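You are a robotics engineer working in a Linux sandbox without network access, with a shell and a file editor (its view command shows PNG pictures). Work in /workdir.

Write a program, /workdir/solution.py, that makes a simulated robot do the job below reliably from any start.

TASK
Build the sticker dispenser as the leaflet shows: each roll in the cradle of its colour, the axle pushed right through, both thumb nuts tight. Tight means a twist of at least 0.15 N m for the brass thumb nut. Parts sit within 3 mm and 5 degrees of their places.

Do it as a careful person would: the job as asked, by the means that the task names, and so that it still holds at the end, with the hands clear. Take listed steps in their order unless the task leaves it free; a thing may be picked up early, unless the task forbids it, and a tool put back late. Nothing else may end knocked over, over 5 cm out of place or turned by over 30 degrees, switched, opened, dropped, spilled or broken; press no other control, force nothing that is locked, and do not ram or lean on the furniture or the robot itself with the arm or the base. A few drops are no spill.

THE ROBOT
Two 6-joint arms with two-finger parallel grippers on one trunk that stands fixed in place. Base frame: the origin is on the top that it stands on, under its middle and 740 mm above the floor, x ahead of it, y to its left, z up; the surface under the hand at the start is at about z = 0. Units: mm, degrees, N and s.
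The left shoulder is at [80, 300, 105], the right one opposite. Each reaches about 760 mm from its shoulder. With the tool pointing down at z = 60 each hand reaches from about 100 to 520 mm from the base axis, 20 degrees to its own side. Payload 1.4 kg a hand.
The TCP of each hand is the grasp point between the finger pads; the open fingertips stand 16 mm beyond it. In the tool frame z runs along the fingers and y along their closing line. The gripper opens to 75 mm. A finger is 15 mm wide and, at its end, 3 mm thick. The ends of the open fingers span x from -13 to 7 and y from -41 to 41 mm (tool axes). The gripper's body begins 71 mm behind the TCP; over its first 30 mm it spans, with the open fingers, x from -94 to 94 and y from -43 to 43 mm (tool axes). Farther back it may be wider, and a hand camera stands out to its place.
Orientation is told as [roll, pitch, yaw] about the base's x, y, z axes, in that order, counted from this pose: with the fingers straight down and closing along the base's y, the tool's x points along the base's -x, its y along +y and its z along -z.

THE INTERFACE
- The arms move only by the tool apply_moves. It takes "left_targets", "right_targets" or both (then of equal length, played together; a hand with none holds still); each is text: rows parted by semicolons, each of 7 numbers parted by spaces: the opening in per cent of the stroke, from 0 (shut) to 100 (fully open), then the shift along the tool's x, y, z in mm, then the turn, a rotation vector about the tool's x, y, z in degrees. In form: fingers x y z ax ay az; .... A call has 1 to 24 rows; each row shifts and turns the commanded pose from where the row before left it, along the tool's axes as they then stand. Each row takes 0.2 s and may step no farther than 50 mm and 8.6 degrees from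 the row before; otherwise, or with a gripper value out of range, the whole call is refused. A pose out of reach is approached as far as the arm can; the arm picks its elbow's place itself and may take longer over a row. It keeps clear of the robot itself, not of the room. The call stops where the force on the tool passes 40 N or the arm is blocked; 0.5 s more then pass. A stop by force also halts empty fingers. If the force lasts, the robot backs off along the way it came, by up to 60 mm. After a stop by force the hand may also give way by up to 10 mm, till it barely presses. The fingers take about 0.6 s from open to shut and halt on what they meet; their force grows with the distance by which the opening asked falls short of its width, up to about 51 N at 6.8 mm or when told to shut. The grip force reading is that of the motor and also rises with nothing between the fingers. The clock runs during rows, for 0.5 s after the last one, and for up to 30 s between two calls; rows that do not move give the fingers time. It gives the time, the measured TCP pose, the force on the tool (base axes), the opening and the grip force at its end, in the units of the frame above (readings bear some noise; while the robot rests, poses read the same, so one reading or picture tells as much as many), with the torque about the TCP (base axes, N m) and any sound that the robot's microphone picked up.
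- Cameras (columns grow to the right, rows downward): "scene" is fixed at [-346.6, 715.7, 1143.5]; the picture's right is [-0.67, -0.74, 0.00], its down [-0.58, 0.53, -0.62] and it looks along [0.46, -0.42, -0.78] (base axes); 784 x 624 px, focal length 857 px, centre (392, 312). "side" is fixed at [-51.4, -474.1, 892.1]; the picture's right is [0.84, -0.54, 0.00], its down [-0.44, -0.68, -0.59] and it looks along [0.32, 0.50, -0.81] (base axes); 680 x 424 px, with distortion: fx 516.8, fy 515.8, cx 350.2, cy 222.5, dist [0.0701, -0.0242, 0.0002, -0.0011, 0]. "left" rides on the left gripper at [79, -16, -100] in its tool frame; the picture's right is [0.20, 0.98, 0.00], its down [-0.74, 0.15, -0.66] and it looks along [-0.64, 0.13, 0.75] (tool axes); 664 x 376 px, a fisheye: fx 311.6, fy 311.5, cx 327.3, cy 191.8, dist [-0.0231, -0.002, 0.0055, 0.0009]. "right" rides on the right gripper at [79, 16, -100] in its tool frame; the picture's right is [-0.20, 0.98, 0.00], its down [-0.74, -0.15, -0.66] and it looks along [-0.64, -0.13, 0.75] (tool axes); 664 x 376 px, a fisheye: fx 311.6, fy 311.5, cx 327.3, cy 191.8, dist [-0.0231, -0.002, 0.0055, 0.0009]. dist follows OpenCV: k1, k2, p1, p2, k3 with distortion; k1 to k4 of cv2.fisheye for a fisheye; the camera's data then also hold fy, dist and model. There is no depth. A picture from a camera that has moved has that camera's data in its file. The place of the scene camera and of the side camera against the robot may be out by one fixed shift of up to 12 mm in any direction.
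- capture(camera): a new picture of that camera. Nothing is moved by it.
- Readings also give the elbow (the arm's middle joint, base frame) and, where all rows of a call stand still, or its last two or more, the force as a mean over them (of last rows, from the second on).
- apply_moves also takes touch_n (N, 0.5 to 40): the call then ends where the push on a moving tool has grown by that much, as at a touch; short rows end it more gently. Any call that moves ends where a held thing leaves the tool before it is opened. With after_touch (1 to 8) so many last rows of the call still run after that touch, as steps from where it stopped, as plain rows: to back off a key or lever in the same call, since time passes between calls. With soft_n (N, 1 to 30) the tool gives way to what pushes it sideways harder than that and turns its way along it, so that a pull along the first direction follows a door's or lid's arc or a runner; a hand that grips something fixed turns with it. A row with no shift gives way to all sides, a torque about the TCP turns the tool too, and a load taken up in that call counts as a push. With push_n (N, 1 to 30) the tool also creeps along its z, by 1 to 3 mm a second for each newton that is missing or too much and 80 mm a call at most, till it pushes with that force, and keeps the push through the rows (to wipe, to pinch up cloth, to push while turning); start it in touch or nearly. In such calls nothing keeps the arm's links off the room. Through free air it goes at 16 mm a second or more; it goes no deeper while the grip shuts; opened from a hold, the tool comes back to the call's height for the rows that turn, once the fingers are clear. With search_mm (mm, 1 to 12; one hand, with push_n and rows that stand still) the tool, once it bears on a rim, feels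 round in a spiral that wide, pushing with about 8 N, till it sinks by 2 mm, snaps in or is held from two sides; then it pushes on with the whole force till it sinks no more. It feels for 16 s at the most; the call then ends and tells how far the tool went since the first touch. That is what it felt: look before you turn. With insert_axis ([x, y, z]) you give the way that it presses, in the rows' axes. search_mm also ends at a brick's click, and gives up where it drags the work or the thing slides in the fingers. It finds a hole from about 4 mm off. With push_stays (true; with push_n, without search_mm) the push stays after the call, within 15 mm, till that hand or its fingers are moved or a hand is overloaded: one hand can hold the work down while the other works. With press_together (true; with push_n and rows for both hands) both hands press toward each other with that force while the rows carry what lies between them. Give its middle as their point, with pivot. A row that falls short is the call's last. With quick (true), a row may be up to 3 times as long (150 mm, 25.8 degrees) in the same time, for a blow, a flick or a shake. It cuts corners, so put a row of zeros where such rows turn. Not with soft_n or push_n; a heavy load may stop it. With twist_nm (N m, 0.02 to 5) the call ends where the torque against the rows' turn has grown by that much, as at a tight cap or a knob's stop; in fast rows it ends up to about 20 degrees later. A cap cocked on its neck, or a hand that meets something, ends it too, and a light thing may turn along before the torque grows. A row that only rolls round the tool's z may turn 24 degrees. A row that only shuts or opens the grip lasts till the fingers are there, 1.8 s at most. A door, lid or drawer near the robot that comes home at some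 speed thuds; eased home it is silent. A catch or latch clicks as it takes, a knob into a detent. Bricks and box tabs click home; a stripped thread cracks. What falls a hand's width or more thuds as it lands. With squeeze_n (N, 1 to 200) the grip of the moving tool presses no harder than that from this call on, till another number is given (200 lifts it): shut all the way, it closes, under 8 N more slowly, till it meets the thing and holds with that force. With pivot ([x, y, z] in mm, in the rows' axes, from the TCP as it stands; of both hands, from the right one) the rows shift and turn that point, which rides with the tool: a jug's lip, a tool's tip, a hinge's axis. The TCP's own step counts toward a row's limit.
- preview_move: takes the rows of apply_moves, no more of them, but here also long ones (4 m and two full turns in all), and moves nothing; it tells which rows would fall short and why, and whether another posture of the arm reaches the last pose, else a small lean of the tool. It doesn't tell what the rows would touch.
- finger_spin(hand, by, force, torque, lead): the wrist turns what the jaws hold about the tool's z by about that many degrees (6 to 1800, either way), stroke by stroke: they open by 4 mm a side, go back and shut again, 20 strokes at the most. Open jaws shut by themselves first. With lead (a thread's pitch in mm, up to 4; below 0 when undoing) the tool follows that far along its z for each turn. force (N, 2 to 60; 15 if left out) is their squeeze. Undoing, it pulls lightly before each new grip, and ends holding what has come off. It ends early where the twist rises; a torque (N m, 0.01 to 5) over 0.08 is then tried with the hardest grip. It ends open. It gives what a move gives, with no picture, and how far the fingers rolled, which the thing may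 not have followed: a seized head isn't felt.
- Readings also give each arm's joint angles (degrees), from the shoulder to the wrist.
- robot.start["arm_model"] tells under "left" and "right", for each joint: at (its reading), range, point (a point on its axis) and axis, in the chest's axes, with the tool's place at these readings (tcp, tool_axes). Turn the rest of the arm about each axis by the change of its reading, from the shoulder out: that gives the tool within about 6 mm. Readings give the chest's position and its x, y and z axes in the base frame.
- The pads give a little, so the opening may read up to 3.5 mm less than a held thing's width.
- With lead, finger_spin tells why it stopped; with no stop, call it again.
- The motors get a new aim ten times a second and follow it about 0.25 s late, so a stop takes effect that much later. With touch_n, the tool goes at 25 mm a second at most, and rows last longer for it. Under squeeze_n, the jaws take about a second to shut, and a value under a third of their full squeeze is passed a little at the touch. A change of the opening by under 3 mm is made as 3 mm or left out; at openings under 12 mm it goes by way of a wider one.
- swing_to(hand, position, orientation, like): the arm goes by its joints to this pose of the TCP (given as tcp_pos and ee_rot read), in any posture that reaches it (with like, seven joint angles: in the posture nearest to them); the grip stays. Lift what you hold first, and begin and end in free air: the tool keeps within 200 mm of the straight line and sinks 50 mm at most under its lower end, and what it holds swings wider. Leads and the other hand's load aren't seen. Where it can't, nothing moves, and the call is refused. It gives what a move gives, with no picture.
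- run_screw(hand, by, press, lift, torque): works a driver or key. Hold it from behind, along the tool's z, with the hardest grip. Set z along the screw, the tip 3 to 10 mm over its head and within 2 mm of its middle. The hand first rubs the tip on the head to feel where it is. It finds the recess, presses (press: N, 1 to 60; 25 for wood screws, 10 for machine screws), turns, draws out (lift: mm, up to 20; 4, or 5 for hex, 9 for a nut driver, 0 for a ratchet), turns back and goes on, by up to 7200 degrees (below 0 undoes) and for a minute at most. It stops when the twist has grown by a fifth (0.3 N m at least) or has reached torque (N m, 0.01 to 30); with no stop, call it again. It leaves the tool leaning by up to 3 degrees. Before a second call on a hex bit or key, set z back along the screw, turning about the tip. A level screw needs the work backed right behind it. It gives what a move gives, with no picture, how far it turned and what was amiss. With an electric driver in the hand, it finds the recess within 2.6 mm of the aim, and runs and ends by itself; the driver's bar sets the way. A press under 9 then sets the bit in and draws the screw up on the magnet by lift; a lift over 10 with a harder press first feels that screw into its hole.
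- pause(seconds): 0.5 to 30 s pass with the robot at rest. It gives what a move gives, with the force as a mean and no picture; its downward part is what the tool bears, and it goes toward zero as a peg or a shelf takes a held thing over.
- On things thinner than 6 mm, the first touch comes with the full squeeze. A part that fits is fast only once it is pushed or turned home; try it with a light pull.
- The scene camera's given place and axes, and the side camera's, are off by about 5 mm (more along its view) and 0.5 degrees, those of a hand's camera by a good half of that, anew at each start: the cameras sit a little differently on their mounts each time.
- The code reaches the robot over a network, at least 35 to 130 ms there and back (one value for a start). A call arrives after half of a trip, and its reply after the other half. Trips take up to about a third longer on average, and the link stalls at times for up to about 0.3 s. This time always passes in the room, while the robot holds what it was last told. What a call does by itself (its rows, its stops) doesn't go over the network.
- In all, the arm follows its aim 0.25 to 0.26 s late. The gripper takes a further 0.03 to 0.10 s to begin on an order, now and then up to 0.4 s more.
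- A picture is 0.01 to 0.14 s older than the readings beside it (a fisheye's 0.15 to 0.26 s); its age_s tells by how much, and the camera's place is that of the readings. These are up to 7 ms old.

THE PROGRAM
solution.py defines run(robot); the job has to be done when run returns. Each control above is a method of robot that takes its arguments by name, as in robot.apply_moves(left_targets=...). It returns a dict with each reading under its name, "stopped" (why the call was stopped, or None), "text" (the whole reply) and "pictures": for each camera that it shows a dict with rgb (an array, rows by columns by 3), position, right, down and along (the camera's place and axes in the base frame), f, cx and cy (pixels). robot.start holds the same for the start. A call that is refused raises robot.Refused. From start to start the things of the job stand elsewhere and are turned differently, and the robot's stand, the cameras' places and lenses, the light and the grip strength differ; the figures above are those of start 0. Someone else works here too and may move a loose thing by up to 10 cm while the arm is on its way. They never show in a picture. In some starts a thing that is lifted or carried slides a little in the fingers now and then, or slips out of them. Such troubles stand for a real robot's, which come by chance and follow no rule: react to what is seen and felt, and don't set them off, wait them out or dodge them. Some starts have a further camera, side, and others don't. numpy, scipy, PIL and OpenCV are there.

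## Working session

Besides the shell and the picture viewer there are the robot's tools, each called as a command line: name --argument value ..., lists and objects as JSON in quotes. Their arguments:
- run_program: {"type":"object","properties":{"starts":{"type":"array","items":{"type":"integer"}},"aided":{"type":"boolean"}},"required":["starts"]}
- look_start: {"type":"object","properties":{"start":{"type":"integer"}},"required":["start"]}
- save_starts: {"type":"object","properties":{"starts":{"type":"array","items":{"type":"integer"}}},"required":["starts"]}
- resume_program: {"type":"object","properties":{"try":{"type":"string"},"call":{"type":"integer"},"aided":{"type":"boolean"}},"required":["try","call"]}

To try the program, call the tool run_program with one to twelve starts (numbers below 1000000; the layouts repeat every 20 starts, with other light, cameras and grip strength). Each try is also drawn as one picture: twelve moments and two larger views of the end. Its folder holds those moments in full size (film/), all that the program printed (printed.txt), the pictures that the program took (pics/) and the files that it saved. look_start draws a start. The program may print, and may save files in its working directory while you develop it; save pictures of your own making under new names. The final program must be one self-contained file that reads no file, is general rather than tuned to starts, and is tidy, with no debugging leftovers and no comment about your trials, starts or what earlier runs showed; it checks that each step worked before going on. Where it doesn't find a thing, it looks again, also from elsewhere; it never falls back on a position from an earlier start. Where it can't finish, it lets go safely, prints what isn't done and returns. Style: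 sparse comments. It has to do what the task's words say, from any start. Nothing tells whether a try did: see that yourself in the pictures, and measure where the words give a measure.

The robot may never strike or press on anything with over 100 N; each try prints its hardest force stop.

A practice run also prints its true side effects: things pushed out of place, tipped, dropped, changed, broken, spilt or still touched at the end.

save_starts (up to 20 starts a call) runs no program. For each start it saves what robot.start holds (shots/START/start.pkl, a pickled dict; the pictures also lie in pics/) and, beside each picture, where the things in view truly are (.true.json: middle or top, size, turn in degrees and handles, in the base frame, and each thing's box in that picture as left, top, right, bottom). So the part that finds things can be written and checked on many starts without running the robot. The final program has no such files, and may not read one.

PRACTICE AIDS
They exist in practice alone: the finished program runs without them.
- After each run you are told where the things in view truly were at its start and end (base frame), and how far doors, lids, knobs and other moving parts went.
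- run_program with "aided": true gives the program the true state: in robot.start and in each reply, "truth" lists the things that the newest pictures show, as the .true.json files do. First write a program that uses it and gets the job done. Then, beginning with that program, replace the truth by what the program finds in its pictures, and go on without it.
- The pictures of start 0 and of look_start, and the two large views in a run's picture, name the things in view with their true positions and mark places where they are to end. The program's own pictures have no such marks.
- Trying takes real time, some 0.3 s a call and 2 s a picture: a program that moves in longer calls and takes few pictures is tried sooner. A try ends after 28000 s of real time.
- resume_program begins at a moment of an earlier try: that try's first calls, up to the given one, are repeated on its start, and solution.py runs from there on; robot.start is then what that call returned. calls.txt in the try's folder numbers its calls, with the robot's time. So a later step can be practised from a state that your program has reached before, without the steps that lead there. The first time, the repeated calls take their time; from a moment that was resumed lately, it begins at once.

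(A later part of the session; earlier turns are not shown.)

run_program --starts '[0,2,15]'

```text
start 0: the program ran to its end; ended at 113 s after 903 calls; force stops 0; side effects: none; picture: runs/015_start0/film.png
truly, at the start (base frame, mm): divider plate middle [340.0, 490.0, 36.0], turned 0.0 degrees; divider plate middle [340.0, 451.0, 36.0], turned 0.0 degrees; divider plate middle [340.0, 412.0, 36.0], turned 0.0 degrees; divider plate middle [340.0, 373.0, 36.0], turned 0.0 degrees; divider plate middle [340.0, 334.0, 36.0], turned 0.0 degrees; divider plate middle [340.0, 295.0, 36.0], turned 0.0 degrees; divider plate middle [340.0, 256.0, 36.0], turned 0.0 degrees; purple sticker roll middle [425.0, -251.0, 40.0], turned 125.0 degrees; yellow sticker roll middle [265.0, -135.0, 40.0], turned -90.0 degrees; green sticker roll middle [404.0, -335.0, 40.0], turned -107.0 degrees; blue sticker roll middle [373.0, -80.0, 40.0], turned -58.0 degrees; red sticker roll middle [215.0, -297.0, 40.0], turned 93.0 degrees; orange sticker roll middle [203.0, -204.0, 40.0], turned 23.0 degrees; steel axle middle [410.0, 80.0, 28.0], turned -90.0 degrees; peel bar middle [200.0, 375.0, 27.0], turned -90.0 degrees; brass thumb nut middle [147.0, -176.0, 18.0], turned -84.0 degrees
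truly, at the end (base frame, mm): divider plate middle [340.0, 490.0, 36.0], turned 0.0 degrees; divider plate middle [340.0, 451.0, 36.0], turned 0.0 degrees; divider plate middle [340.0, 412.0, 36.0], turned 0.0 degrees; divider plate middle [340.0, 373.0, 36.0], turned 0.0 degrees; divider plate middle [340.0, 334.0, 36.0], turned 0.0 degrees; divider plate middle [340.0, 295.0, 36.0], turned 0.0 degrees; divider plate middle [340.0, 256.0, 36.0], turned 0.0 degrees; purple sticker roll middle [425.0, -251.0, 40.0], turned 125.0 degrees; yellow sticker roll middle [265.0, -135.0, 40.0], turned -90.0 degrees; green sticker roll middle [404.0, -335.0, 40.0], turned -107.0 degrees; blue sticker roll middle [373.0, -80.0, 40.0], turned -58.0 degrees; red sticker roll middle [215.0, -297.0, 40.0], turned 93.0 degrees; orange sticker roll middle [203.0, -204.0, 40.0], turned 23.0 degrees; steel axle middle [410.0, 80.0, 28.0], turned -90.0 degrees; peel bar middle [200.0, 375.0, 27.0], turned -90.0 degrees; brass thumb nut middle [147.0, -176.0, 18.0], turned -84.0 degrees

start 2: the program ran to its end; ended at 865 s after 441 calls; force stops 0; side effects: none; picture: runs/015_start2/film.png
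truly, at the start (base frame, mm): divider plate middle [390.0, 440.0, 36.0], turned 0.0 degrees; divider plate middle [390.0, 401.0, 36.0], turned 0.0 degrees; divider plate middle [390.0, 362.0, 36.0], turned 0.0 degrees; divider plate middle [390.0, 323.0, 36.0], turned 0.0 degrees; divider plate middle [390.0, 284.0, 36.0], turned 0.0 degrees; divider plate middle [390.0, 245.0, 36.0], turned 0.0 degrees; divider plate middle [390.0, 206.0, 36.0], turned 0.0 degrees; purple sticker roll middle [412.0, -309.0, 40.0], turned 112.0 degrees; yellow sticker roll middle [332.0, -156.0, 40.0], turned -176.0 degrees; green sticker roll middle [425.0, -355.0, 40.0], turned -90.0 degrees; blue sticker roll middle [380.0, -171.0, 40.0], turned 178.0 degrees; red sticker roll middle [352.0, -401.0, 40.0], turned 64.0 degrees; orange sticker roll middle [347.0, -295.0, 40.0], turned -25.0 degrees; steel axle middle [460.0, 30.0, 28.0], turned -90.0 degrees; peel bar middle [250.0, 325.0, 27.0], turned -90.0 degrees; brass thumb nut middle [230.0, -230.0, 18.0], turned -90.0 degrees
truly, at the end (base frame, mm): divider plate middle [390.0, 440.0, 36.0], turned 0.0 degrees; divider plate middle [390.0, 401.0, 36.0], turned 0.0 degrees; divider plate middle [390.0, 362.0, 36.0], turned 0.0 degrees; divider plate middle [390.0, 323.0, 36.0], turned 0.0 degrees; divider plate middle [390.0, 284.0, 36.0], turned 0.0 degrees; divider plate middle [390.0, 245.0, 36.0], turned 0.0 degrees; divider plate middle [390.0, 206.0, 36.0], turned 0.0 degrees; purple sticker roll middle [412.0, -309.0, 40.0], turned 112.0 degrees; yellow sticker roll middle [332.0, -156.0, 40.0], turned -176.0 degrees; green sticker roll middle [425.0, -355.0, 40.0], turned -90.0 degrees; blue sticker roll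 middle [380.0, -171.0, 40.0], turned 178.0 degrees; red sticker roll middle [352.0, -402.0, 40.0], turned 64.0 degrees; orange sticker roll middle [347.0, -295.0, 40.0], turned -25.0 degrees; steel axle middle [460.0, 30.0, 28.0], turned -90.0 degrees; peel bar middle [267.0, 30.0, 40.0], turned 90.0 degrees; brass thumb nut middle [268.0, 145.0, 49.0], turned 155.0 degrees

start 15: the program ran to its end; ended at 841 s after 426 calls; force stops 0; side effects: none; picture: runs/015_start15/film.png
truly, at the start (base frame, mm): divider plate middle [340.0, 440.0, 36.0], turned 0.0 degrees; divider plate middle [340.0, 401.0, 36.0], turned 0.0 degrees; divider plate middle [340.0, 362.0, 36.0], turned 0.0 degrees; divider plate middle [340.0, 323.0, 36.0], turned 0.0 degrees; divider plate middle [340.0, 284.0, 36.0], turned 0.0 degrees; divider plate middle [340.0, 245.0, 36.0], turned 0.0 degrees; divider plate middle [340.0, 206.0, 36.0], turned 0.0 degrees; purple sticker roll middle [396.0, -245.0, 40.0], turned -90.0 degrees; yellow sticker roll middle [265.0, -185.0, 40.0], turned -90.0 degrees; green sticker roll middle [338.0, -376.0, 40.0], turned 6.0 degrees; blue sticker roll middle [369.0, -133.0, 40.0], turned -75.0 degrees; red sticker roll middle [262.0, -375.0, 40.0], turned 137.0 degrees; orange sticker roll middle [283.0, -305.0, 40.0], turned -136.0 degrees; steel axle middle [410.0, 30.0, 28.0], turned -90.0 degrees; peel bar middle [200.0, 325.0, 27.0], turned -90.0 degrees; brass thumb nut middle [125.0, -227.0, 6.0], turned 174.0 degrees
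truly, at the end (base frame, mm): divider plate middle [340.0, 440.0, 36.0], turned 0.0 degrees; divider plate middle [340.0, 401.0, 36.0], turned 0.0 degrees; divider plate middle [340.0, 362.0, 36.0], turned 0.0 degrees; divider plate middle [340.0, 323.0, 36.0], turned 0.0 degrees; divider plate middle [340.0, 284.0, 36.0], turned 0.0 degrees; divider plate middle [340.0, 245.0, 36.0], turned 0.0 degrees; divider plate middle [340.0, 206.0, 36.0], turned 0.0 degrees; purple sticker roll middle [396.0, -245.0, 40.0], turned -90.0 degrees; yellow sticker roll middle [265.0, -185.0, 40.0], turned -90.0 degrees; green sticker roll middle [338.0, -376.0, 40.0], turned 6.0 degrees; blue sticker roll middle [369.0, -133.0, 40.0], turned -76.0 degrees; red sticker roll middle [262.0, -375.0, 40.0], turned 136.0 degrees; orange sticker roll middle [283.0, -305.0, 40.0], turned -136.0 degrees; steel axle middle [410.0, 30.0, 28.0], turned -90.0 degrees; peel bar middle [218.0, 33.0, 40.0], turned 90.0 degrees; brass thumb nut middle [218.0, -81.0, 49.0], turned -135.0 degrees
```

```bash
cd /workdir && ls && ls runs | tail -20 && wc -l src/*.py && cat mk.sh && cat src/l_job.py
```

```text
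dev
mk.sh
pics
runs
shots
solution.py
src
start0
v
009_start4
009_start5
009_start6
009_start8
009_start9
010_start1
010_start16
010_start4
011_start1
011_start4
012_start1
013_start1
013_start18
013_start2
014_start0
014_start1
014_start15
015_start0
015_start15
015_start2
   88 src/a_geom.py
  290 src/b_vision.py
   45 src/c_kin.py
  105 src/d_models.py
   85 src/e_belief.py
  157 src/f_arm.py
   96 src/g_parts.py
   76 src/h_find.py
  295 src/i_scene.py
   85 src/j_plan.py
  188 src/k_hands.py
  265 src/l_job.py
   93 src/z_dev.py
 1868 total
#!/bin/bash
# mk.sh final | mk.sh [SKIP tuple]
cd /workdir
if [ "$1" = final ]; then cat src/[a-y]_*.py > solution.py; else cat src/[a-z]_*.py > solution.py
  [ -n "$1" ] && sed -i "s/^SKIP = ()/SKIP = $1/" solution.py; fi
python -m pyflakes solution.py 2>/dev/null | head; python -c "import ast;ast.parse(open('solution.py').read())"; wc -l solution.py; date


# ---------------------------------------------------------------- the job

AXLE_TIP, NUT_START = np.array([0, 123.0, 0]), 5.3


class Job(Workshop):
    def __init__(self, robot):
        super().__init__(robot)
        self.plates = [Plate(f'plate {k + 1}', RACK[k], pose((0, y, SLOT_FLOOR + 24))) for k, y in enumerate(SLOTS)]
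        self.rolls = [Roll(f'{colour} roll', (40, -300, 40), pose((0, y, AXLE_LEVEL)), colour) for colour, y in reversed(CRADLES.items())]
        self.axle = Axle('axle', AXLE_REST, pose((0, 0.7, AXLE_LEVEL - 0.5)))
        self.bar = Bar('peel bar', BAR_REST, pose((STUDS[0, 0], 0, SHOULDER_TOP + 2.8)))
        self.nuts = [Nut(f'thumb nut {k + 1}', (-110, -300, 18), pose((*stud, SHOULDER_TOP + 11.6))) for k, stud in enumerate(STUDS[::-1])]
        self.parts = [*self.plates, *self.rolls, self.axle, self.bar, *self.nuts]

    def survey(self):
        left, right = self.arms
        stored = [*self.plates, self.axle, self.bar]
        for part in stored:
            part.T = pose(part.near)
        self.park(right)
        self.orient(left, True)
        self.inspect(left, box((-80, 100), (176, 410), [62]), 260)
        self.park(left)
        views = [self.orient(right, False)]
        for x, y in ((70, -220), (70, -370), (-90, -300)):
            view = self.glance(box((x - 80, x, x + 80), (y - 80, y, y + 80), [40]), 260)
            views += [view] if view else []
        for part in self.rolls + self.nuts:
            merit, T = detect(part, views, self.obstacles(), part.near)
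            if merit > 1.15 * SURE:
                self.record(part, T, views)
        for part in self.rolls + self.nuts:
            if part.T is None and self.find(part, views):
                self.record(part, part.T, views)

    def stations(self, part):
        """Free places where the part can be set down to be gripped anew."""
        if isinstance(part, Plate):
            places = [plate.goal for plate in self.plates] + [pose(place) for place in RACK]
        elif isinstance(part, Roll):
            places = [roll.goal for roll in self.rolls] + [pose((x, y, BOARD_TOP + 27.5)) for x, y in CHOCKS]
        elif isinstance(part, Nut):
            places = [pose((x, y, BOARD_TOP + 6)) for x, ys in ((-112, (-160, -80, 0, 80)), (40, (-180, -340)), (-55, (-255, -345))) for y in ys]
            tipped = [pose((0, 0, 5.2), turn(Z * yaw) @ turn(X * 35)) for yaw in range(0, 360, 90)]
            places += [T @ tip for T in places[4:] for tip in tipped] if part.T is not None and abs(part.T[2, 2]) < 0.8 else []
        elif part is self.axle:
            places = [pose(AXLE_REST + y * Y) for y in (0, -30, 30)]
        else:
            places = [pose(BAR_REST)]
        others = [other for other in self.parts if other is not part and other.T is not None]
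        taken = Obstacles([(other.shape, other.T) for other in others])
        return [T for T in places if taken.clearance(act(T, part.skin)) > 2.5]

    def set_down(self, arm, goal):
        part = arm.part
        if isinstance(part, Plate):
            self.seat(arm, goal, (15, 15), (1.6, 0.8, 2.5), (0, 0, -24), along=Y)
        elif isinstance(part, Roll):
            self.seat(arm, goal, (46, 8), (2.0, 1.3, 3.0), along=X)
        else:
            self.seat(arm, goal, (12, 8), (2.0, 2.0, 3.0), along=X)
        self.release(arm)
        if isinstance(part, Nut) and abs(goal[2, 2]) < 0.95:
            part.T = None

    # ------------------------------------------------------------ the axle

    @staticmethod
    def threaded(T):
        tip = act(T, AXLE_TIP)
        return SLOTS[0] - 3 < tip[1] < SLOTS[-1] + 40 and norm(tip[[0, 2]] - (0, AXLE_LEVEL)) < 9 and T[1, 1] > 0.99

    @staticmethod
    def drawn_back(home, y):
        """The axle on its line with its tip at y."""
        return shifted(home, Y * (y - act(home, AXLE_TIP)[1]))

    def thread_axle(self, arm, home):
        entry = self.drawn_back(home, SLOTS[0] - 7)
        self.travel(arm, arm.aim(up(entry, 15) @ inv(arm.hold)))
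        now = self.see_held(arm)
        watching = self.watch(arm, act(now, np.outer(range(-100, 121, 20), Y)) - 12 * Z, X, [entry, home, up(home, 50)])
        self.see_held(arm, watching)
        for _ in range(3):
            self.bring(arm, entry, (1.0, 2.5, 1.0), [AXLE_TIP, self.axle.mark], watching)
            if self.push_axle(arm, home):
                return self.release(arm)
            self.withdraw(arm)
        raise Trouble('the axle does not go through the plates')

    def push_axle(self, arm, home):
        """Pushes the axle through plate after plate; where its tip stubs, it tries again a little to each side."""
        for y in SLOTS[SLOTS > act(arm.T @ arm.hold, AXLE_TIP)[1] - 5]:
            for lean in ((0, 0, 0), (-0.5, 0, 0), (0.5, 0, 0), (0, 0, 0.5), (0, 0, -0.5)):
                there = self.drawn_back(home, y + 11) @ pose(self.axle.mark, turn(lean)) @ pose(-self.axle.mark) @ inv(arm.hold)
                arm.line(there, 4, rest=1)
                self.look(arm)
                if there[1, 3] - arm.T[1, 3] < 4.5:
                    break
                arm.line(self.drawn_back(home, y - 8) @ inv(arm.hold), 4)
            else:
                return False
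        self.see_held(arm)
        arm.line(shifted(home, 3 * Y) @ inv(arm.hold), 3, rest=1)
        self.see_held(arm)
        arm.line(home @ inv(arm.hold), 2, rest=1)
        return True

    def push_home(self, arm, home):
        if not self.push_axle(arm, home):
            raise Trouble('the axle does not go through the plates')
        self.release(arm)

    # ------------------------------------------------------------ the bar and the nuts

    def lay_bar(self, arm, goal):
        self.seat(arm, goal, (18, 18), (0.7, 0.7, 2.5), [(0, -114, 0), (0, 114, 0)], True, X)
        self.release(arm)

    def start_nut(self, arm, goal):
        self.seat(arm, up(goal, NUT_START), (7, 7), (0.6, 0.6, 2), (0, 0, -6), along=X)
        self.release(arm)

    def stroke(self, nut):
        """The arm and the tool poses for the longest clockwise turn of the nut, with the nut at the origin."""
        tools = poses_of((0, 0, 12.6), [attitude(0, 0, -yaw) for yaw in np.arange(0, 550, 7.5)]) @ pose(1.5 * X)
        obstacles, ways = self.obstacles(without=nut), []
        for arm in self.arms:
            qs, spares = self.belief.readings(arm.side, pose(nut.goal[:3, 3]) @ tools)
            free = np.array([s > 4 and self.clearance(arm, q, obstacles, 35) > 2.5 for q, s in zip(qs, spares)])
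            for first, count in itertools.product(range(48), (7, 13, 19, 25)):
                span = slice(first, first + count)
                if free[span].all():
                    ways.append((25 / count + stretch(qs[span]).mean() + facing(tools[first], nut.goal) / 4, arm, tools[span]))
        if not ways:
            raise Trouble(f'no hand can turn the {nut.name}')
        return min(ways, key=lambda way: way[0])[1:]

    def see_nut(self, arm, nut):
        """Measures how high the nut stands on its stud."""
        view = self.look(arm)
        T = up(nut.goal, nut.T[2, 3] - nut.goal[2, 3])
        fit = align([view], nut.shape, T, (0.4, 0.4, 2, 0.2, 0.2, 0.2), None, (4, 3, 2, 2))
        if rating(nut, [view], fit) > LIKELY:
            self.record(nut, fit.T)
        elif not self.refit(nut, [view]) or not nut.started():
            nut.T = None
            raise Trouble(f'the {nut.name} is not on its stud')

    def tighten(self, nut):
        """Screws the nut down stroke by stroke, until twice in a row it resists as a tight one does."""
        arm, tools = self.stroke(nut)
        self.park(self.other(arm))
        arm.opening, free, resisted = 36, [], 0
        self.travel(arm, arm.aim(up(pose(nut.T[:3, 3]) @ tools[0], 35)))
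        for k in range(24):
            self.see_nut(arm, nut)
            poses = pose((*nut.goal[:2, 3], nut.T[2, 3])) @ tools
            arm.settle(poses[0], (1.2, 1.2, 1.5), tries=1)
            print('START', gap(np.eye(4), inv(poses[0]) @ arm.T).round(1))
            arm.set_opening(0, squeeze_n=200)
            for end in range(6, len(poses) + 5, 6):
                reached = poses[:end + 1]
                arm.follow([arm.aim(T) for T in poses[end - 5:end + 1]], rest=2)
                twist = arm.reply[arm.side + '_wrist_torque'][2]
                print('STROKE', k, end, f'z {nut.T[2, 3]:.1f}', twist, arm.reply[arm.side + '_contact_force'], gap(np.eye(4), inv(reached[-1]) @ arm.T).round(1), (joints(arm.side, arm.command) - arm.q).round(2)[5], arm.width)
                if twist > 0.25 or arm.miss(reached[-1], (4, 4, 6), (0, 0, 0)) > 2:
                    break
            resisted += twist > 0.25
            arm.set_opening(36)
            if resisted > 3:
                break
            arm.follow([arm.aim(T) for T in reached[-2::-1]], rest=1)
        arm.line(up(arm.T, 40))
        self.see_nut(arm, nut)
        nut.tight = True

    # ------------------------------------------------------------ the order of things

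    def advance(self, part):
        """Takes the part one move nearer to its place."""
        put, ending, lift = self.set_down, {}, 25
        if isinstance(part, Roll):
            ending = {'passing': lambda tools: [up(tools, 30), up(tools, 58)]}
        elif isinstance(part, Nut) and part.started():
            return self.tighten(part)
        elif isinstance(part, Nut):
            put, ending = self.start_nut, {'extra': lambda tools: facing(tools, part.goal) + 30 * (1 + tools[..., 2, 2])}
        elif part is self.bar:
            put = self.lay_bar
        elif part is self.axle and self.threaded(part.T):
            put, lift, ending = self.push_home, 0, {'passing': lambda tools: []}
        elif part is self.axle:
            put, ending = self.thread_axle, {'passing': lambda tools: [shifted(tools, (0, y, z)) for y, z in ((-80, 0), (-160, 0), (-230, 0), (-230, 20))]}
        move = plan(self, part, part.goal, self.stations(part) if lift else [], **ending)
        self.pick(part, move, lift)
        (put if move.final else self.set_down)(move.arm, move.end if lift else part.nearest_twin(move.end, move.start))

    def withdraw(self, arm):
        """Takes the held part straight out of whatever it is in."""
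        arm.sync()
        now = arm.T @ arm.hold
        if arm.part is self.axle and self.threaded(now):
            arm.line(self.drawn_back(self.axle.nearest_twin(self.axle.goal, now), SLOTS[0] - 9) @ inv(arm.hold), 5, rest=1)
        elif act(now, arm.part.skin)[:, 2].min() < CRUISE:
            arm.line(up(arm.T, CRUISE - act(now, arm.part.skin)[:, 2].min()))

    def put_aside(self, arm):
        self.withdraw(arm)
        self.see_held(arm)
        options = [self.leaving(arm, T) for T in self.stations(arm.part)]
        options = [(cost + norm(gap(T, arm.T)[:3]) / 300 + 3 * (arm.part.off(T, arm.part.goal)[0] < 1), T) for cost, T in options if T is not None]
        if not options:
            raise Trouble(f'there is no place to put the {arm.part.name} aside')
        self.set_down(arm, min(options, key=lambda option: option[0])[1])

    def recover(self):
        """Frees both hands."""
        for arm in self.arms:
            if arm.part and arm.holding():
                self.put_aside(arm)
            if arm.part:
                arm.part.near, arm.part = (arm.T @ arm.hold)[:3, 3], None
            if arm.T[2, 3] < 110:
                arm.sync()
                arm.set_opening(arm.width + 14 if arm.opening == 0 else arm.opening)
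                arm.line(back(arm.T, 45))

    def install(self, part):
        failures, failed = 0, False
        for _ in range(14):
            try:
                if failed:
                    self.recover()
                failed = False
                if part.T is None and not self.find(part):
                    break
                if part.home():
                    return
                self.advance(part)
            except Trouble as trouble:
                print(f'Trying again: {trouble}.')
                failures, failed = failures + 1, True
            if failures > 6:
                break
        raise Trouble(f'the {part.name} could not be put in its place')

    def work(self):
        self.survey()
        for part in self.parts:
            self.install(part)
        for arm in self.arms:
            self.park(arm)


def facing(tools, goal):
    """The cost of a hand camera that looks away from the middle of the base."""
    return 1 - tools[..., :2, 0] @ unit(goal[:2, 3])


def run(robot):
    Job(robot).work()
```

```bash
cd /workdir && cut -c1-220 runs/015_start2/printed.txt | head -120
```

```text
  [4] travel right [-20. -20.  95.  80.   0.   0.] err [-0.9 -1.7  0.1 -0.3  0.1 -0.7]
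  mount left 0.71 [  75.38  -16.46 -100.6 ]
[7] pic 1 left kit 0.77/1103 [-25.7   23.81  -0.87  -0.31  -2.22  -2.06] 
[12] pic 2 left kit 0.70/655 [-5.08 -2.51  0.87 -0.25  0.06 -0.26] 
  [15] travel left [ 20. -20.  95.  80.   0.   0.] err [ 0.8  0.9 -3.  -0.3  0.6  0.2]
  mount right 0.67 [ 75.71  17.37 -98.85]
[19] pic 3 right kit 0.73/1069 [ 1.49  3.92 -2.9   0.77 -1.13 -4.72] 
[24] pic 4 right kit 0.71/436 [ 2.93  3.71  2.3   0.47 -0.3   0.22] 
[26] pic 5 right kit 0.60/262 [ 0.21 -0.26 -0.16  0.4  -0.04  0.04] 
[29] pic 6 right kit 0.64/914 [ 0.79 -0.4  -0.02  0.17 -0.14 -0.15] 
  detect purple roll 0.71 [3, 4, 5, 6] [  81.9 -339.2   39.6] y [-0.37  0.93 -0.01] z [-0.    0.01  1.  ] 1s
  detect yellow roll 0.84 [3, 4, 5, 6] [   1.9 -185.5   39.7] y [-1.   -0.07 -0.01] z [-0.01 -0.    1.  ] 1s
  detect green roll 0.66 [3, 4, 5, 6] [  94.9 -385.4   39.9] y [ 0.01  1.   -0.01] z [0.   0.01 1.  ] 1s
  detect blue roll 0.76 [3, 4, 5, 6] [  50.  -201.    39.3] y [-1.    0.03 -0.01] z [-0.01 -0.    1.  ] 1s
  detect red roll 0.82 [3, 4, 5, 6] [  22.  -431.2   39.8] y [-0.43 -0.9   0.  ] z [0.01 0.   1.  ] 1s
  detect orange roll 0.87 [3, 4, 5, 6] [  16.9 -325.1   39.7] y [-0.91  0.42 -0.01] z [-0.01  0.    1.  ] 1s
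  detect thumb nut 1 0.86 [3, 4, 5, 6] [ -99.9 -260.    17.9] y [0. 1. 0.] z [ 0. -0.  1.] 0s
  detect thumb nut 2 0.91 [3, 4, 5, 6] [ -70.8 -359.    17.8] y [0.   1.   0.01] z [ 0.01 -0.01  1.  ] 0s
PLAN peel bar left cost 1.1 final w 20 z [ 0.  0. -1.] [ 0.  0. -1.] 0.0s
  [38] travel right [-20. -20.  95.  80.   0.   0.] err [ 1.  -1.  -1.9  0.1  0.6  0.3]
  [42] travel left [ 20. -12. 128.  66.  -0.  73.] err [-0.1  0.4 -2.1 -0.   0.4 -0.2]
[42] pic 7 left kit 0.54/102 [ 1.4   0.35  0.8  -0.04 -0.57  0.21] 
  refit peel bar ok 0.96 n178 [-80.4 296.2  25.7] off 297.1 mm 0.6 deg
    line err [-1.6 -1.4 -0.3 -0.2  0.3 -0.1] F [-0.3, 0.9, 4.3]
    opening 0 -> 19.2 53.0
    line err [-0.6 -0.4 -0.9  0.2  0.  -0. ] F [-0.6, 1.4, -3.2]
  [56] travel left [-56.  24.  87.  70.  -0. -32.] err [-1.7 -0.2 -1.3 -0.1  0.3  0.1]
[56] pic 8 left kit 0.91/558 [-2.28 -0.78  0.17 -0.03 -0.16  0.01] 
  held peel bar 0.86/77 v1 at [-4.  -1.  29.5  0.4  0.2  0.3] hold [-1.4 -0.1  2.4]
[62] pic 9 right kit 0.64/752 [-1.83  0.87 -0.85 -0.3  -0.21  0.14] 
  watch True
[62] pic 10 left kit 0.92/580 [-0.18  0.14 -0.37  0.05  0.04  0.  ] 
[62] pic 11 right kit 0.63/760 [-0.07  0.12 -0.13  0.01 -0.08 -0.01] 
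  held peel bar 0.79/313 v2 at [-4.2  0.2 29.4  0.1  0.   0.2] hold [-0.3 -0.2  2.2]
    line err [-1.1  0.1 -1.  -0.2  0.2 -0.2] F [0.4, -1.8, 1.9]
    shake [-1.1  0.1 -1.  -0.2  0.2 -0.2] -> [-0.9  0.7 -2.8  0.2  0.3  0. ]
    shake [-0.9  0.7 -2.8  0.2  0.3  0. ] -> [0.  0.7 0.5 0.  0.1 0.2]
    shake [0.  0.7 0.5 0.  0.1 0.2] -> [ 0.   0.1 -0.1 -0.2 -0.  -0.1]
[74] pic 12 left kit 0.90/524 [-0.66 -0.64 -0.11  0.02 -0.02 -0.12] 
[74] pic 13 right kit 0.58/602 [ 0.12  0.31  0.33  0.12 -0.11 -0.02] 
  held peel bar 0.89/361 v2 at [-0.6 -0.3 17.6 -0.2 -0.4 -0.2] hold [-0.  -0.1  2.4]
    shake [-0.6 -0.3 -0.3 -0.2 -0.4 -0.2] -> [-0.4  0.2  0.   0.  -0.   0. ]
[78] pic 14 left kit 0.90/527 [-0.41 -0.48 -0.24  0.03 -0.01 -0.12] 
[78] pic 15 right kit 0.59/604 [ 0.13  0.25  0.31  0.12 -0.09 -0.01] 
  held peel bar 0.89/359 v2 at [-0.8 -0.2 17.8  0.  -0.3 -0.1] hold [ 0.  -0.1  2.3]
    shake [-0.8 -0.2 -0.1  0.  -0.3 -0.1] -> [ 0.3  0.  -0.2  0.1  0.1  0.1]
[82] pic 16 left kit 0.89/518 [ 0.03 -0.07  0.07 -0.01 -0.02 -0.04] 
[82] pic 17 right kit 0.61/630 [ 0.14  0.26  0.33  0.12 -0.08 -0.  ] 
  held peel bar 0.88/358 v2 at [ 0.3  0.  17.8  0.  -0.1  0.1] hold [ 0.1 -0.1  2.4]
    line err [ 0.4 -0.7  2.6 -0.  -0.2  0. ] F [1.5, -1.0, 2.6]
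[84] pic 18 left kit 0.92/472 [ 0.21  0.3   0.24 -0.02  0.01  0.05] 
  LOOSEN ('right', 0.016)
[84] pic 19 right kit 0.65/705 [ 0.42  2.19  0.69  0.26 -0.04  0.23] 
  held peel bar 0.89/347 v2 at [ 0.7 -0.3 -0.4  0.  -0.4  0.1] hold [ 0.2 -0.1  2.2]
    opening 28 -> 27.3 0.2
    line err [-0.1 -0.6  0.7 -0.  -0.  -0. ] F [0.6, -1.4, -1.6]
[89] pic 20 left kit 0.91/596 [-0.67 -0.92 -0.35 -0.06  0.01 -0.14] 
  refit peel bar ok 0.93 n169 [-61.7  -0.3  40.6] off 0.4 mm 0.1 deg
PLAN thumb nut 1 right cost 2.2 final w 22 z [-0.17 -0.04 -0.98] [-0.09  0.15 -0.98] 0.0s
  [94] travel left [ 20. -20.  95.  80.   0.   0.] err [-1.5  1.6  0.2  0.5 -0.   0.1]
  [98] travel right [ 20.   5. 115.  72.   2.  -1.] err [-0.2 -0.3 -0.3 -0.   0.2  0.1]
[98] pic 21 right kit 0.70/669 [ 0.77 -0.19 -0.01 -0.19  0.02 -0.18] 
  refit thumb nut 1 ok 0.65 n59 [ -99.7 -260.1   17.9] off 377.3 mm 0.2 deg
    line err [-0.6 -0.7  0.3  0.   0.3  0.1] F [1.4, -1.0, 2.9]
    opening 0 -> 19.8 21.0
    line err [-0.   0.3 -0.9  0.2 -0.2 -0. ] F [-0.3, -0.5, -4.2]
  [109] travel right [  57.   42.   58.   76.   10. -113.] err [-0.5 -1.5 -1.7 -0.5  0.2 -0.4]
[109] pic 22 right kit 0.79/399 [ 1.1  -3.05 -1.22 -0.45  0.01 -0.32] 
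  held thumb nut 1 0.59/28 v1 at [ 0.5 -5.2 20.7 -0.4  0.5 -0. ] hold [-1.6 -0.1 12.2]
    line err [-1.2 -0.8  3.4  0.3  0.  -0.2] F [0.5, 0.6, 1.4]
    line err [-0.7 -0.6 -0.  -0.   0.1 -0.1] F [-2.7, -3.8, -0.9]
    shake [-0.7 -0.6 -0.  -0.   0.1 -0.1] -> [-0.9 -0.1  0.3 -0.  -0.2  0.2]
    shake [-0.9 -0.1  0.3 -0.  -0.2  0.2] -> [-0.3 -1.7 -0.7 -0.2  0.2 -0.1]
    shake [-0.3 -1.7 -0.7 -0.2  0.2 -0.1] -> [ 0.3 -0.4 -0.3 -0.  -0.1  0. ]
[122] pic 23 right kit 0.78/357 [-0.94  0.27 -0.19 -0.05  0.04  0.03] 
  held thumb nut 1 0.69/32 v1 at [-0.7  0.1 12.1  0.3  0.2  0. ] hold [-1.3 -0.1 11.9]
    shake [-0.6  0.  -0.2  0.3  0.2  0.1] -> [-0.3 -0.2 -0.1 -0.1 -0.1  0. ]
[125] pic 24 right kit 0.78/361 [ 0.29 -0.11  0.07 -0.    0.03 -0.02] 
  held thumb nut 1 0.63/30 v1 at [-0.  -0.3 12.4  0.   0.   0. ] hold [-1.2 -0.1 11.7]
    line err [-0.6  0.3  2.6  0.1  0.   0.1] F [3.5, 3.1, 2.2]
[127] pic 25 right kit 0.75/337 [ 0.64 -0.53  0.37 -0.02  0.02 -0.11] 
  held thumb nut 1 0.78/37 v1 at [-0.  -0.2  5.   0.3  0.2  0. ] hold [-1.1 -0.1 11.6]
    opening 34 -> 33.8 0.1
    line err [-0.5  1.9 -0.2  0.2 -0.2  0.2] F [-3.1, -3.2, -1.3]
[131] pic 26 right kit 0.79/524 [-1.25  0.42  0.18 -0.02  0.03  0.06] 
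  refit thumb nut 1 ok 0.69 n63 [-61.8 113.9  54.3] off 4.9 mm 0.4 deg
  [136] travel right [-20. -20.  95.  80.   0.   0.] err [-0.3  0.5  0.6 -0.1 -0.5 -0.1]
  [139] travel left [-29.   4. 106.  72.  -0.  53.] err [-0.5 -0.3 -2.2 -0.1  0.3 -0.1]
[139] pic 27 left kit 0.81/793 [ 0.54 -0.02  0.29 -0.   -0.12  0.04] 
    line err [-1.4  0.2 -1.5  0.   0.4  0. ] F [-1.0, 1.3, 0.4]
    shake [-1.4  0.2 -1.5  0.   0.4  0. ] -> [-0.9  0.6 -1.  -0.   0.2  0.1]
START [ 0.6  0.9  1.  -0.1  0.2 -0.1]
    opening 0 -> 19.5 53.0
STROKE 0 6 z 54.9 0.09 [-3.7, 4.2, -0.5] [ 1.3  0.   1.2 -0.1  0.3 -0. ] -0.48 19.5
STROKE 0 12 z 54.9 0.08 [3.7, -0.5, 0.5] [ 1.2 -0.4  1.2 -0.1  0.2 -0.2] -0.63 19.5
STROKE 0 18 z 54.9 0.09 [3.8, -1.6, 0.3] [ 0.4 -0.5  1.8  0.3 -0.1 -0.2] -0.43 19.5
STROKE 0 24 z 54.9 0.07 [2.3, -3.5, -0.3] [ 0.  -1.1  2.1  0.   0.1 -0.3] -0.69 19.5
    opening 36 -> 35.3 0.1
[163] pic 28 left kit 0.76/652 [-0.73 -1.15  0.11  0.01  0.02 -0.28] 
    line err [-1.3  1.2 -0.   0.   0.2  0.2] F [-1.3, -0.2, -0.3]
    shake [-1.3  1.2 -0.   0.   0.2  0.2] -> [-0.8  1.1 -0.7  0.2  0.1  0. ]
START [ 0.3  1.3  0.7 -0.2  0.  -0. ]
    opening 0 -> 19.5 53.3
STROKE 1 6 z 54.4 0.1 [-1.3, 2.5, -0.1] [ 0.4  0.1  0.9  0.1  0.  -0.7] -0.87 19.5
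STROKE 1 12 z 54.4 0.13 [4.4, -3.1, 1.6] [-0.2 -0.5  1.   0.  -0.1 -0.2] -0.6 19.5
STROKE 1 18 z 54.4 0.11 [3.3, -2.1, 0.7] [-0.7 -0.3  1.4 -0.  -0.4  0. ] -0.31 19.5
STROKE 1 24 z 54.4 0.13 [2.0, -5.4, 0.5] [-0.  -1.   1.7  0.2 -0.2 -0.1] -0.3 19.5
    opening 36 -> 35.6 0.0
[185] pic 29 left kit 0.78/657 [-0.41 -0.93 -0.08 -0.01  0.01 -0.27] 
    shake [-2.6  1.7 -0.   0.1  0.2 -0.4] -> [-1.   2.1 -1.1  0.1  0.2  0.1]
START [ 0.1  2.4  1.1 -0.2  0.1 -0.1]
    opening 0 -> 19.5 52.9
STROKE 2 6 z 53.9 0.09 [-2.9, 3.4, 0.0] [ 0.5 -0.2  1.2 -0.   0.  -0.2] -0.53 19.5
STROKE 2 12 z 53.9 0.12 [5.3, -1.6, 0.5] [ 0.  -0.2  1.4 -0.1 -0.3 -0. ] -0.39 19.5
STROKE 2 18 z 53.9 0.07 [3.7, -2.9, 0.4] [-0.8 -0.4  1.6 -0.1 -0.4 -0.4] -0.74 19.5
STROKE 2 24 z 53.9 0.12 [2.8, -3.2, 0.1] [-0.6 -1.1  2.1  0.1 -0.  -0.4] -0.87 19.5
    opening 36 -> 35.6 0.1
[206] pic 30 left kit 0.78/657 [-0.42 -0.84  0.16  0.01  0.01 -0.22] 
    line err [-2.   1.3 -0.4  0.2  0.  -0.1] F [-2.5, 0.6, -1.0]
    shake [-2.   1.3 -0.4  0.2  0.  -0.1] -> [-1.2  2.  -1.1  0.   0.2  0.2]
```

```bash
cd /workdir && for s in 2 15; do echo == $s; grep -E "^STROKE|^START|crack|sound|halt|Trying|refit thumb|true|side eff" runs/015_start$s/printed.txt | awk '{ if ($1=="STROKE") {printf "%s/%s z%s t%s | ", $2,$3,$5,$6; if ($3==24) printf "\n"} else if ($1!="START") print "\n" $0 }' | cut -c1-200; done
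```

```text
== 2

  refit thumb nut 1 ok 0.65 n59 [ -99.7 -260.1   17.9] off 377.3 mm 0.2 deg

  refit thumb nut 1 ok 0.69 n63 [-61.8 113.9  54.3] off 4.9 mm 0.4 deg
0/6 z54.9 t0.09 | 0/12 z54.9 t0.08 | 0/18 z54.9 t0.09 | 0/24 z54.9 t0.07 | 
1/6 z54.4 t0.1 | 1/12 z54.4 t0.13 | 1/18 z54.4 t0.11 | 1/24 z54.4 t0.13 | 
2/6 z53.9 t0.09 | 2/12 z53.9 t0.12 | 2/18 z53.9 t0.07 | 2/24 z53.9 t0.12 | 
3/6 z53.4 t0.09 | 3/12 z53.4 t0.1 | 3/18 z53.4 t0.12 | 3/24 z53.4 t0.06 | 
4/6 z53.0 t0.11 | 4/12 z53.0 t0.11 | 4/18 z53.0 t0.1 | 4/24 z53.0 t0.07 | 
5/6 z52.5 t0.09 | 5/12 z52.5 t0.07 | 5/18 z52.5 t0.08 | 5/24 z52.5 t0.12 | 
6/6 z52.0 t0.11 | 6/12 z52.0 t0.13 | 6/18 z52.0 t0.05 | 6/24 z52.0 t0.1 | 
7/6 z51.5 t0.08 | 7/12 z51.5 t0.06 | 7/18 z51.5 t0.06 | 7/24 z51.5 t0.07 | 
8/6 z50.9 t0.1 | 8/12 z50.9 t0.1 | 8/18 z50.9 t0.09 | 8/24 z50.9 t0.1 | 
9/6 z50.5 t0.05 | 9/12 z50.5 t0.07 | 9/18 z50.5 t0.14 | 9/24 z50.5 t0.06 | 
10/6 z49.9 t0.12 | 10/12 z49.9 t0.11 | 10/18 z49.9 t0.07 | 10/24 z49.9 t0.11 | 
11/6 z49.5 t0.05 | 11/12 z49.5 t0.1 | 11/18 z49.5 t0.09 | 11/24 z49.5 t0.21 | 
12/6 z49.0 t0.44 | 13/6 z48.9 t0.37 | 14/6 z49.0 t0.41 | 
Trying again: the left arm halted: out of reach.
0/6 z49.0 t0.42 | 1/6 z49.0 t0.42 | 2/6 z48.9 t0.41 | 3/6 z49.1 t0.41 | 
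  refit thumb nut 2 ok 0.77 n71 [ -70.9 -359.3   17.8] off 247.5 mm 0.6 deg

  refit thumb nut 2 ok 0.64 n60 [ -62.3 -113.6   54.7] off 5.3 mm 0.5 deg
0/6 z55.0 t0.09 | 0/12 z55.0 t0.05 | 0/18 z55.0 t0.11 | 0/24 z55.0 t0.07 | 
1/6 z54.3 t0.09 | 1/12 z54.3 t0.12 | 1/18 z54.3 t0.09 | 1/24 z54.3 t0.05 | 
2/6 z54.0 t0.1 | 2/12 z54.0 t0.11 | 2/18 z54.0 t0.12 | 2/24 z54.0 t0.05 | 
3/6 z53.3 t0.06 | 3/12 z53.3 t0.12 | 3/18 z53.3 t0.09 | 3/24 z53.3 t0.09 | 
4/6 z52.9 t0.09 | 4/12 z52.9 t0.11 | 4/18 z52.9 t0.09 | 4/24 z52.9 t0.05 | 
5/6 z52.4 t0.11 | 5/12 z52.4 t0.1 | 5/18 z52.4 t0.07 | 5/24 z52.4 t0.06 | 
6/6 z51.8 t0.12 | 6/12 z51.8 t0.06 | 6/18 z51.8 t0.05 | 6/24 z51.8 t0.06 | 
7/6 z51.2 t0.11 | 7/12 z51.2 t0.08 | 7/18 z51.2 t0.1 | 7/24 z51.2 t0.09 | 
8/6 z50.7 t0.15 | 8/12 z50.7 t0.07 | 8/18 z50.7 t0.13 | 8/24 z50.7 t0.07 | 
9/6 z50.2 t0.1 | 9/12 z50.2 t0.13 | 9/18 z50.2 t0.07 | 9/24 z50.2 t0.11 | 
10/6 z49.7 t0.08 | 10/12 z49.7 t0.06 | 10/18 z49.7 t0.12 | 10/24 z49.7 t0.11 | 
11/6 z49.2 t0.12 | 11/12 z49.2 t0.08 | 11/18 z49.2 t0.12 | 11/24 z49.2 t0.22 | 

Trying again: the right arm halted: stopped in row 8 (right hand): the held thing left the tool; the commanded pose is now the measured one.
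0/6 z49.1 t0.24 | 0/12 z49.1 t0.2 | 0/18 z49.1 t0.2 | 0/24 z49.1 t0.2 | 
1/6 z49.0 t0.24 | 1/12 z49.0 t0.25 | 1/18 z49.0 t0.28 | 2/6 z49.0 t0.26 | 3/6 z49.0 t0.27 | 4/6 z48.9 t0.26 | 
== 15

  refit thumb nut 1 ok 0.71 n65 [-110.9 -354.2   18. ] off 471.8 mm 0.1 deg

Trying again: the right arm halted: out of reach.

  refit thumb nut 1 ok 0.81 n73 [-111.  -354.2   18.3] off 471.7 mm 0.1 deg

  refit thumb nut 1 ok 0.73 n67 [-62.1 113.9  54.3] off 4.9 mm 0.4 deg
0/6 z54.6 t0.1 | 0/12 z54.6 t0.09 | 0/18 z54.6 t0.09 | 0/24 z54.6 t0.06 | 
1/6 z54.4 t0.06 | 1/12 z54.4 t0.13 | 1/18 z54.4 t0.09 | 1/24 z54.4 t0.09 | 
2/6 z53.9 t0.09 | 2/12 z53.9 t0.13 | 2/18 z53.9 t0.11 | 2/24 z53.9 t0.09 | 
3/6 z53.5 t0.08 | 3/12 z53.5 t0.1 | 3/18 z53.5 t0.06 | 3/24 z53.5 t0.07 | 
4/6 z53.1 t0.09 | 4/12 z53.1 t0.1 | 4/18 z53.1 t0.03 | 4/24 z53.1 t0.12 | 
5/6 z52.6 t0.06 | 5/12 z52.6 t0.08 | 5/18 z52.6 t0.14 | 5/24 z52.6 t0.08 | 
6/6 z52.2 t0.1 | 6/12 z52.2 t0.08 | 6/18 z52.2 t0.08 | 6/24 z52.2 t0.11 | 
7/6 z51.6 t0.11 | 7/12 z51.6 t0.09 | 7/18 z51.6 t0.07 | 7/24 z51.6 t0.05 | 
8/6 z51.2 t0.14 | 8/12 z51.2 t0.1 | 8/18 z51.2 t0.06 | 8/24 z51.2 t0.04 | 
9/6 z50.8 t0.1 | 9/12 z50.8 t0.06 | 9/18 z50.8 t0.1 | 9/24 z50.8 t-0.02 | 
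10/6 z50.4 t0.1 | 10/12 z50.4 t0.09 | 10/18 z50.4 t0.07 | 10/24 z50.4 t0.06 | 
11/6 z49.9 t0.13 | 11/12 z49.9 t0.13 | 11/18 z49.9 t0.11 | 11/24 z49.9 t0.12 | 
12/6 z49.5 t0.47 | 13/6 z49.4 t0.04 | 13/12 z49.4 t0.12 | 13/18 z49.4 t0.16 | 13/24 z49.4 t0.07 | 
14/6 z49.5 t0.16 | 
Trying again: the left arm halted: stopped in row 4 (left hand): the held thing left the tool; the commanded pose is now the measured one.
0/6 z49.4 t0.13 | 0/12 z49.4 t0.2 | 0/18 z49.4 t0.14 | 0/24 z49.4 t0.18 | 
1/6 z49.2 t0.18 | 1/12 z49.2 t0.19 | 1/18 z49.2 t0.26 | 2/6 z49.3 t0.29 | 3/6 z49.3 t0.18 | 3/12 z49.3 t0.26 | 4/6 z49.2 t0.22 | 4/12 z49.2 t0.24 | 4/18 z49.2 t0.34 | 
  refit thumb nut 2 ok 0.49 n47 [-155.2 -258.4    6.6] off 177.1 mm 1.2 deg

  refit thumb nut 2 ok 0.71 n64 [ -61.5 -114.    53.5] off 4.2 mm 0.5 deg
0/6 z54.2 t0.14 | 0/12 z54.2 t0.08 | 0/18 z54.2 t0.08 | 0/24 z54.2 t0.12 | 
1/6 z54.1 t0.14 | 1/12 z54.1 t0.09 | 1/18 z54.1 t0.09 | 1/24 z54.1 t0.06 | 
2/6 z53.6 t0.06 | 2/12 z53.6 t0.09 | 2/18 z53.6 t0.14 | 2/24 z53.6 t0.09 | 
3/6 z53.1 t0.08 | 3/12 z53.1 t0.11 | 3/18 z53.1 t0.08 | 3/24 z53.1 t0.1 | 
4/6 z52.7 t0.09 | 4/12 z52.7 t0.1 | 4/18 z52.7 t0.13 | 4/24 z52.7 t0.14 | 
5/6 z52.2 t0.11 | 5/12 z52.2 t0.14 | 5/18 z52.2 t0.13 | 5/24 z52.2 t0.15 | 
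6/6 z51.8 t0.06 | 6/12 z51.8 t0.13 | 6/18 z51.8 t0.1 | 6/24 z51.8 t0.12 | 
7/6 z51.2 t0.12 | 7/12 z51.2 t0.1 | 7/18 z51.2 t0.12 | 7/24 z51.2 t0.1 | 
8/6 z50.7 t0.11 | 8/12 z50.7 t0.09 | 8/18 z50.7 t0.14 | 8/24 z50.7 t0.08 | 
9/6 z50.1 t0.08 | 9/12 z50.1 t0.07 | 9/18 z50.1 t0.11 | 9/24 z50.1 t0.05 | 
10/6 z49.7 t0.1 | 10/12 z49.7 t0.06 | 10/18 z49.7 t0.06 | 10/24 z49.7 t0.11 | 
11/6 z49.3 t0.13 | 11/12 z49.3 t0.12 | 11/18 z49.3 t0.1 | 11/24 z49.3 t0.24 | 
12/6 z48.8 t0.48 | 13/6 z48.6 t0.46 | 14/6 z48.6 t0.44 | 15/6 z48.6 t0.52 | 
```

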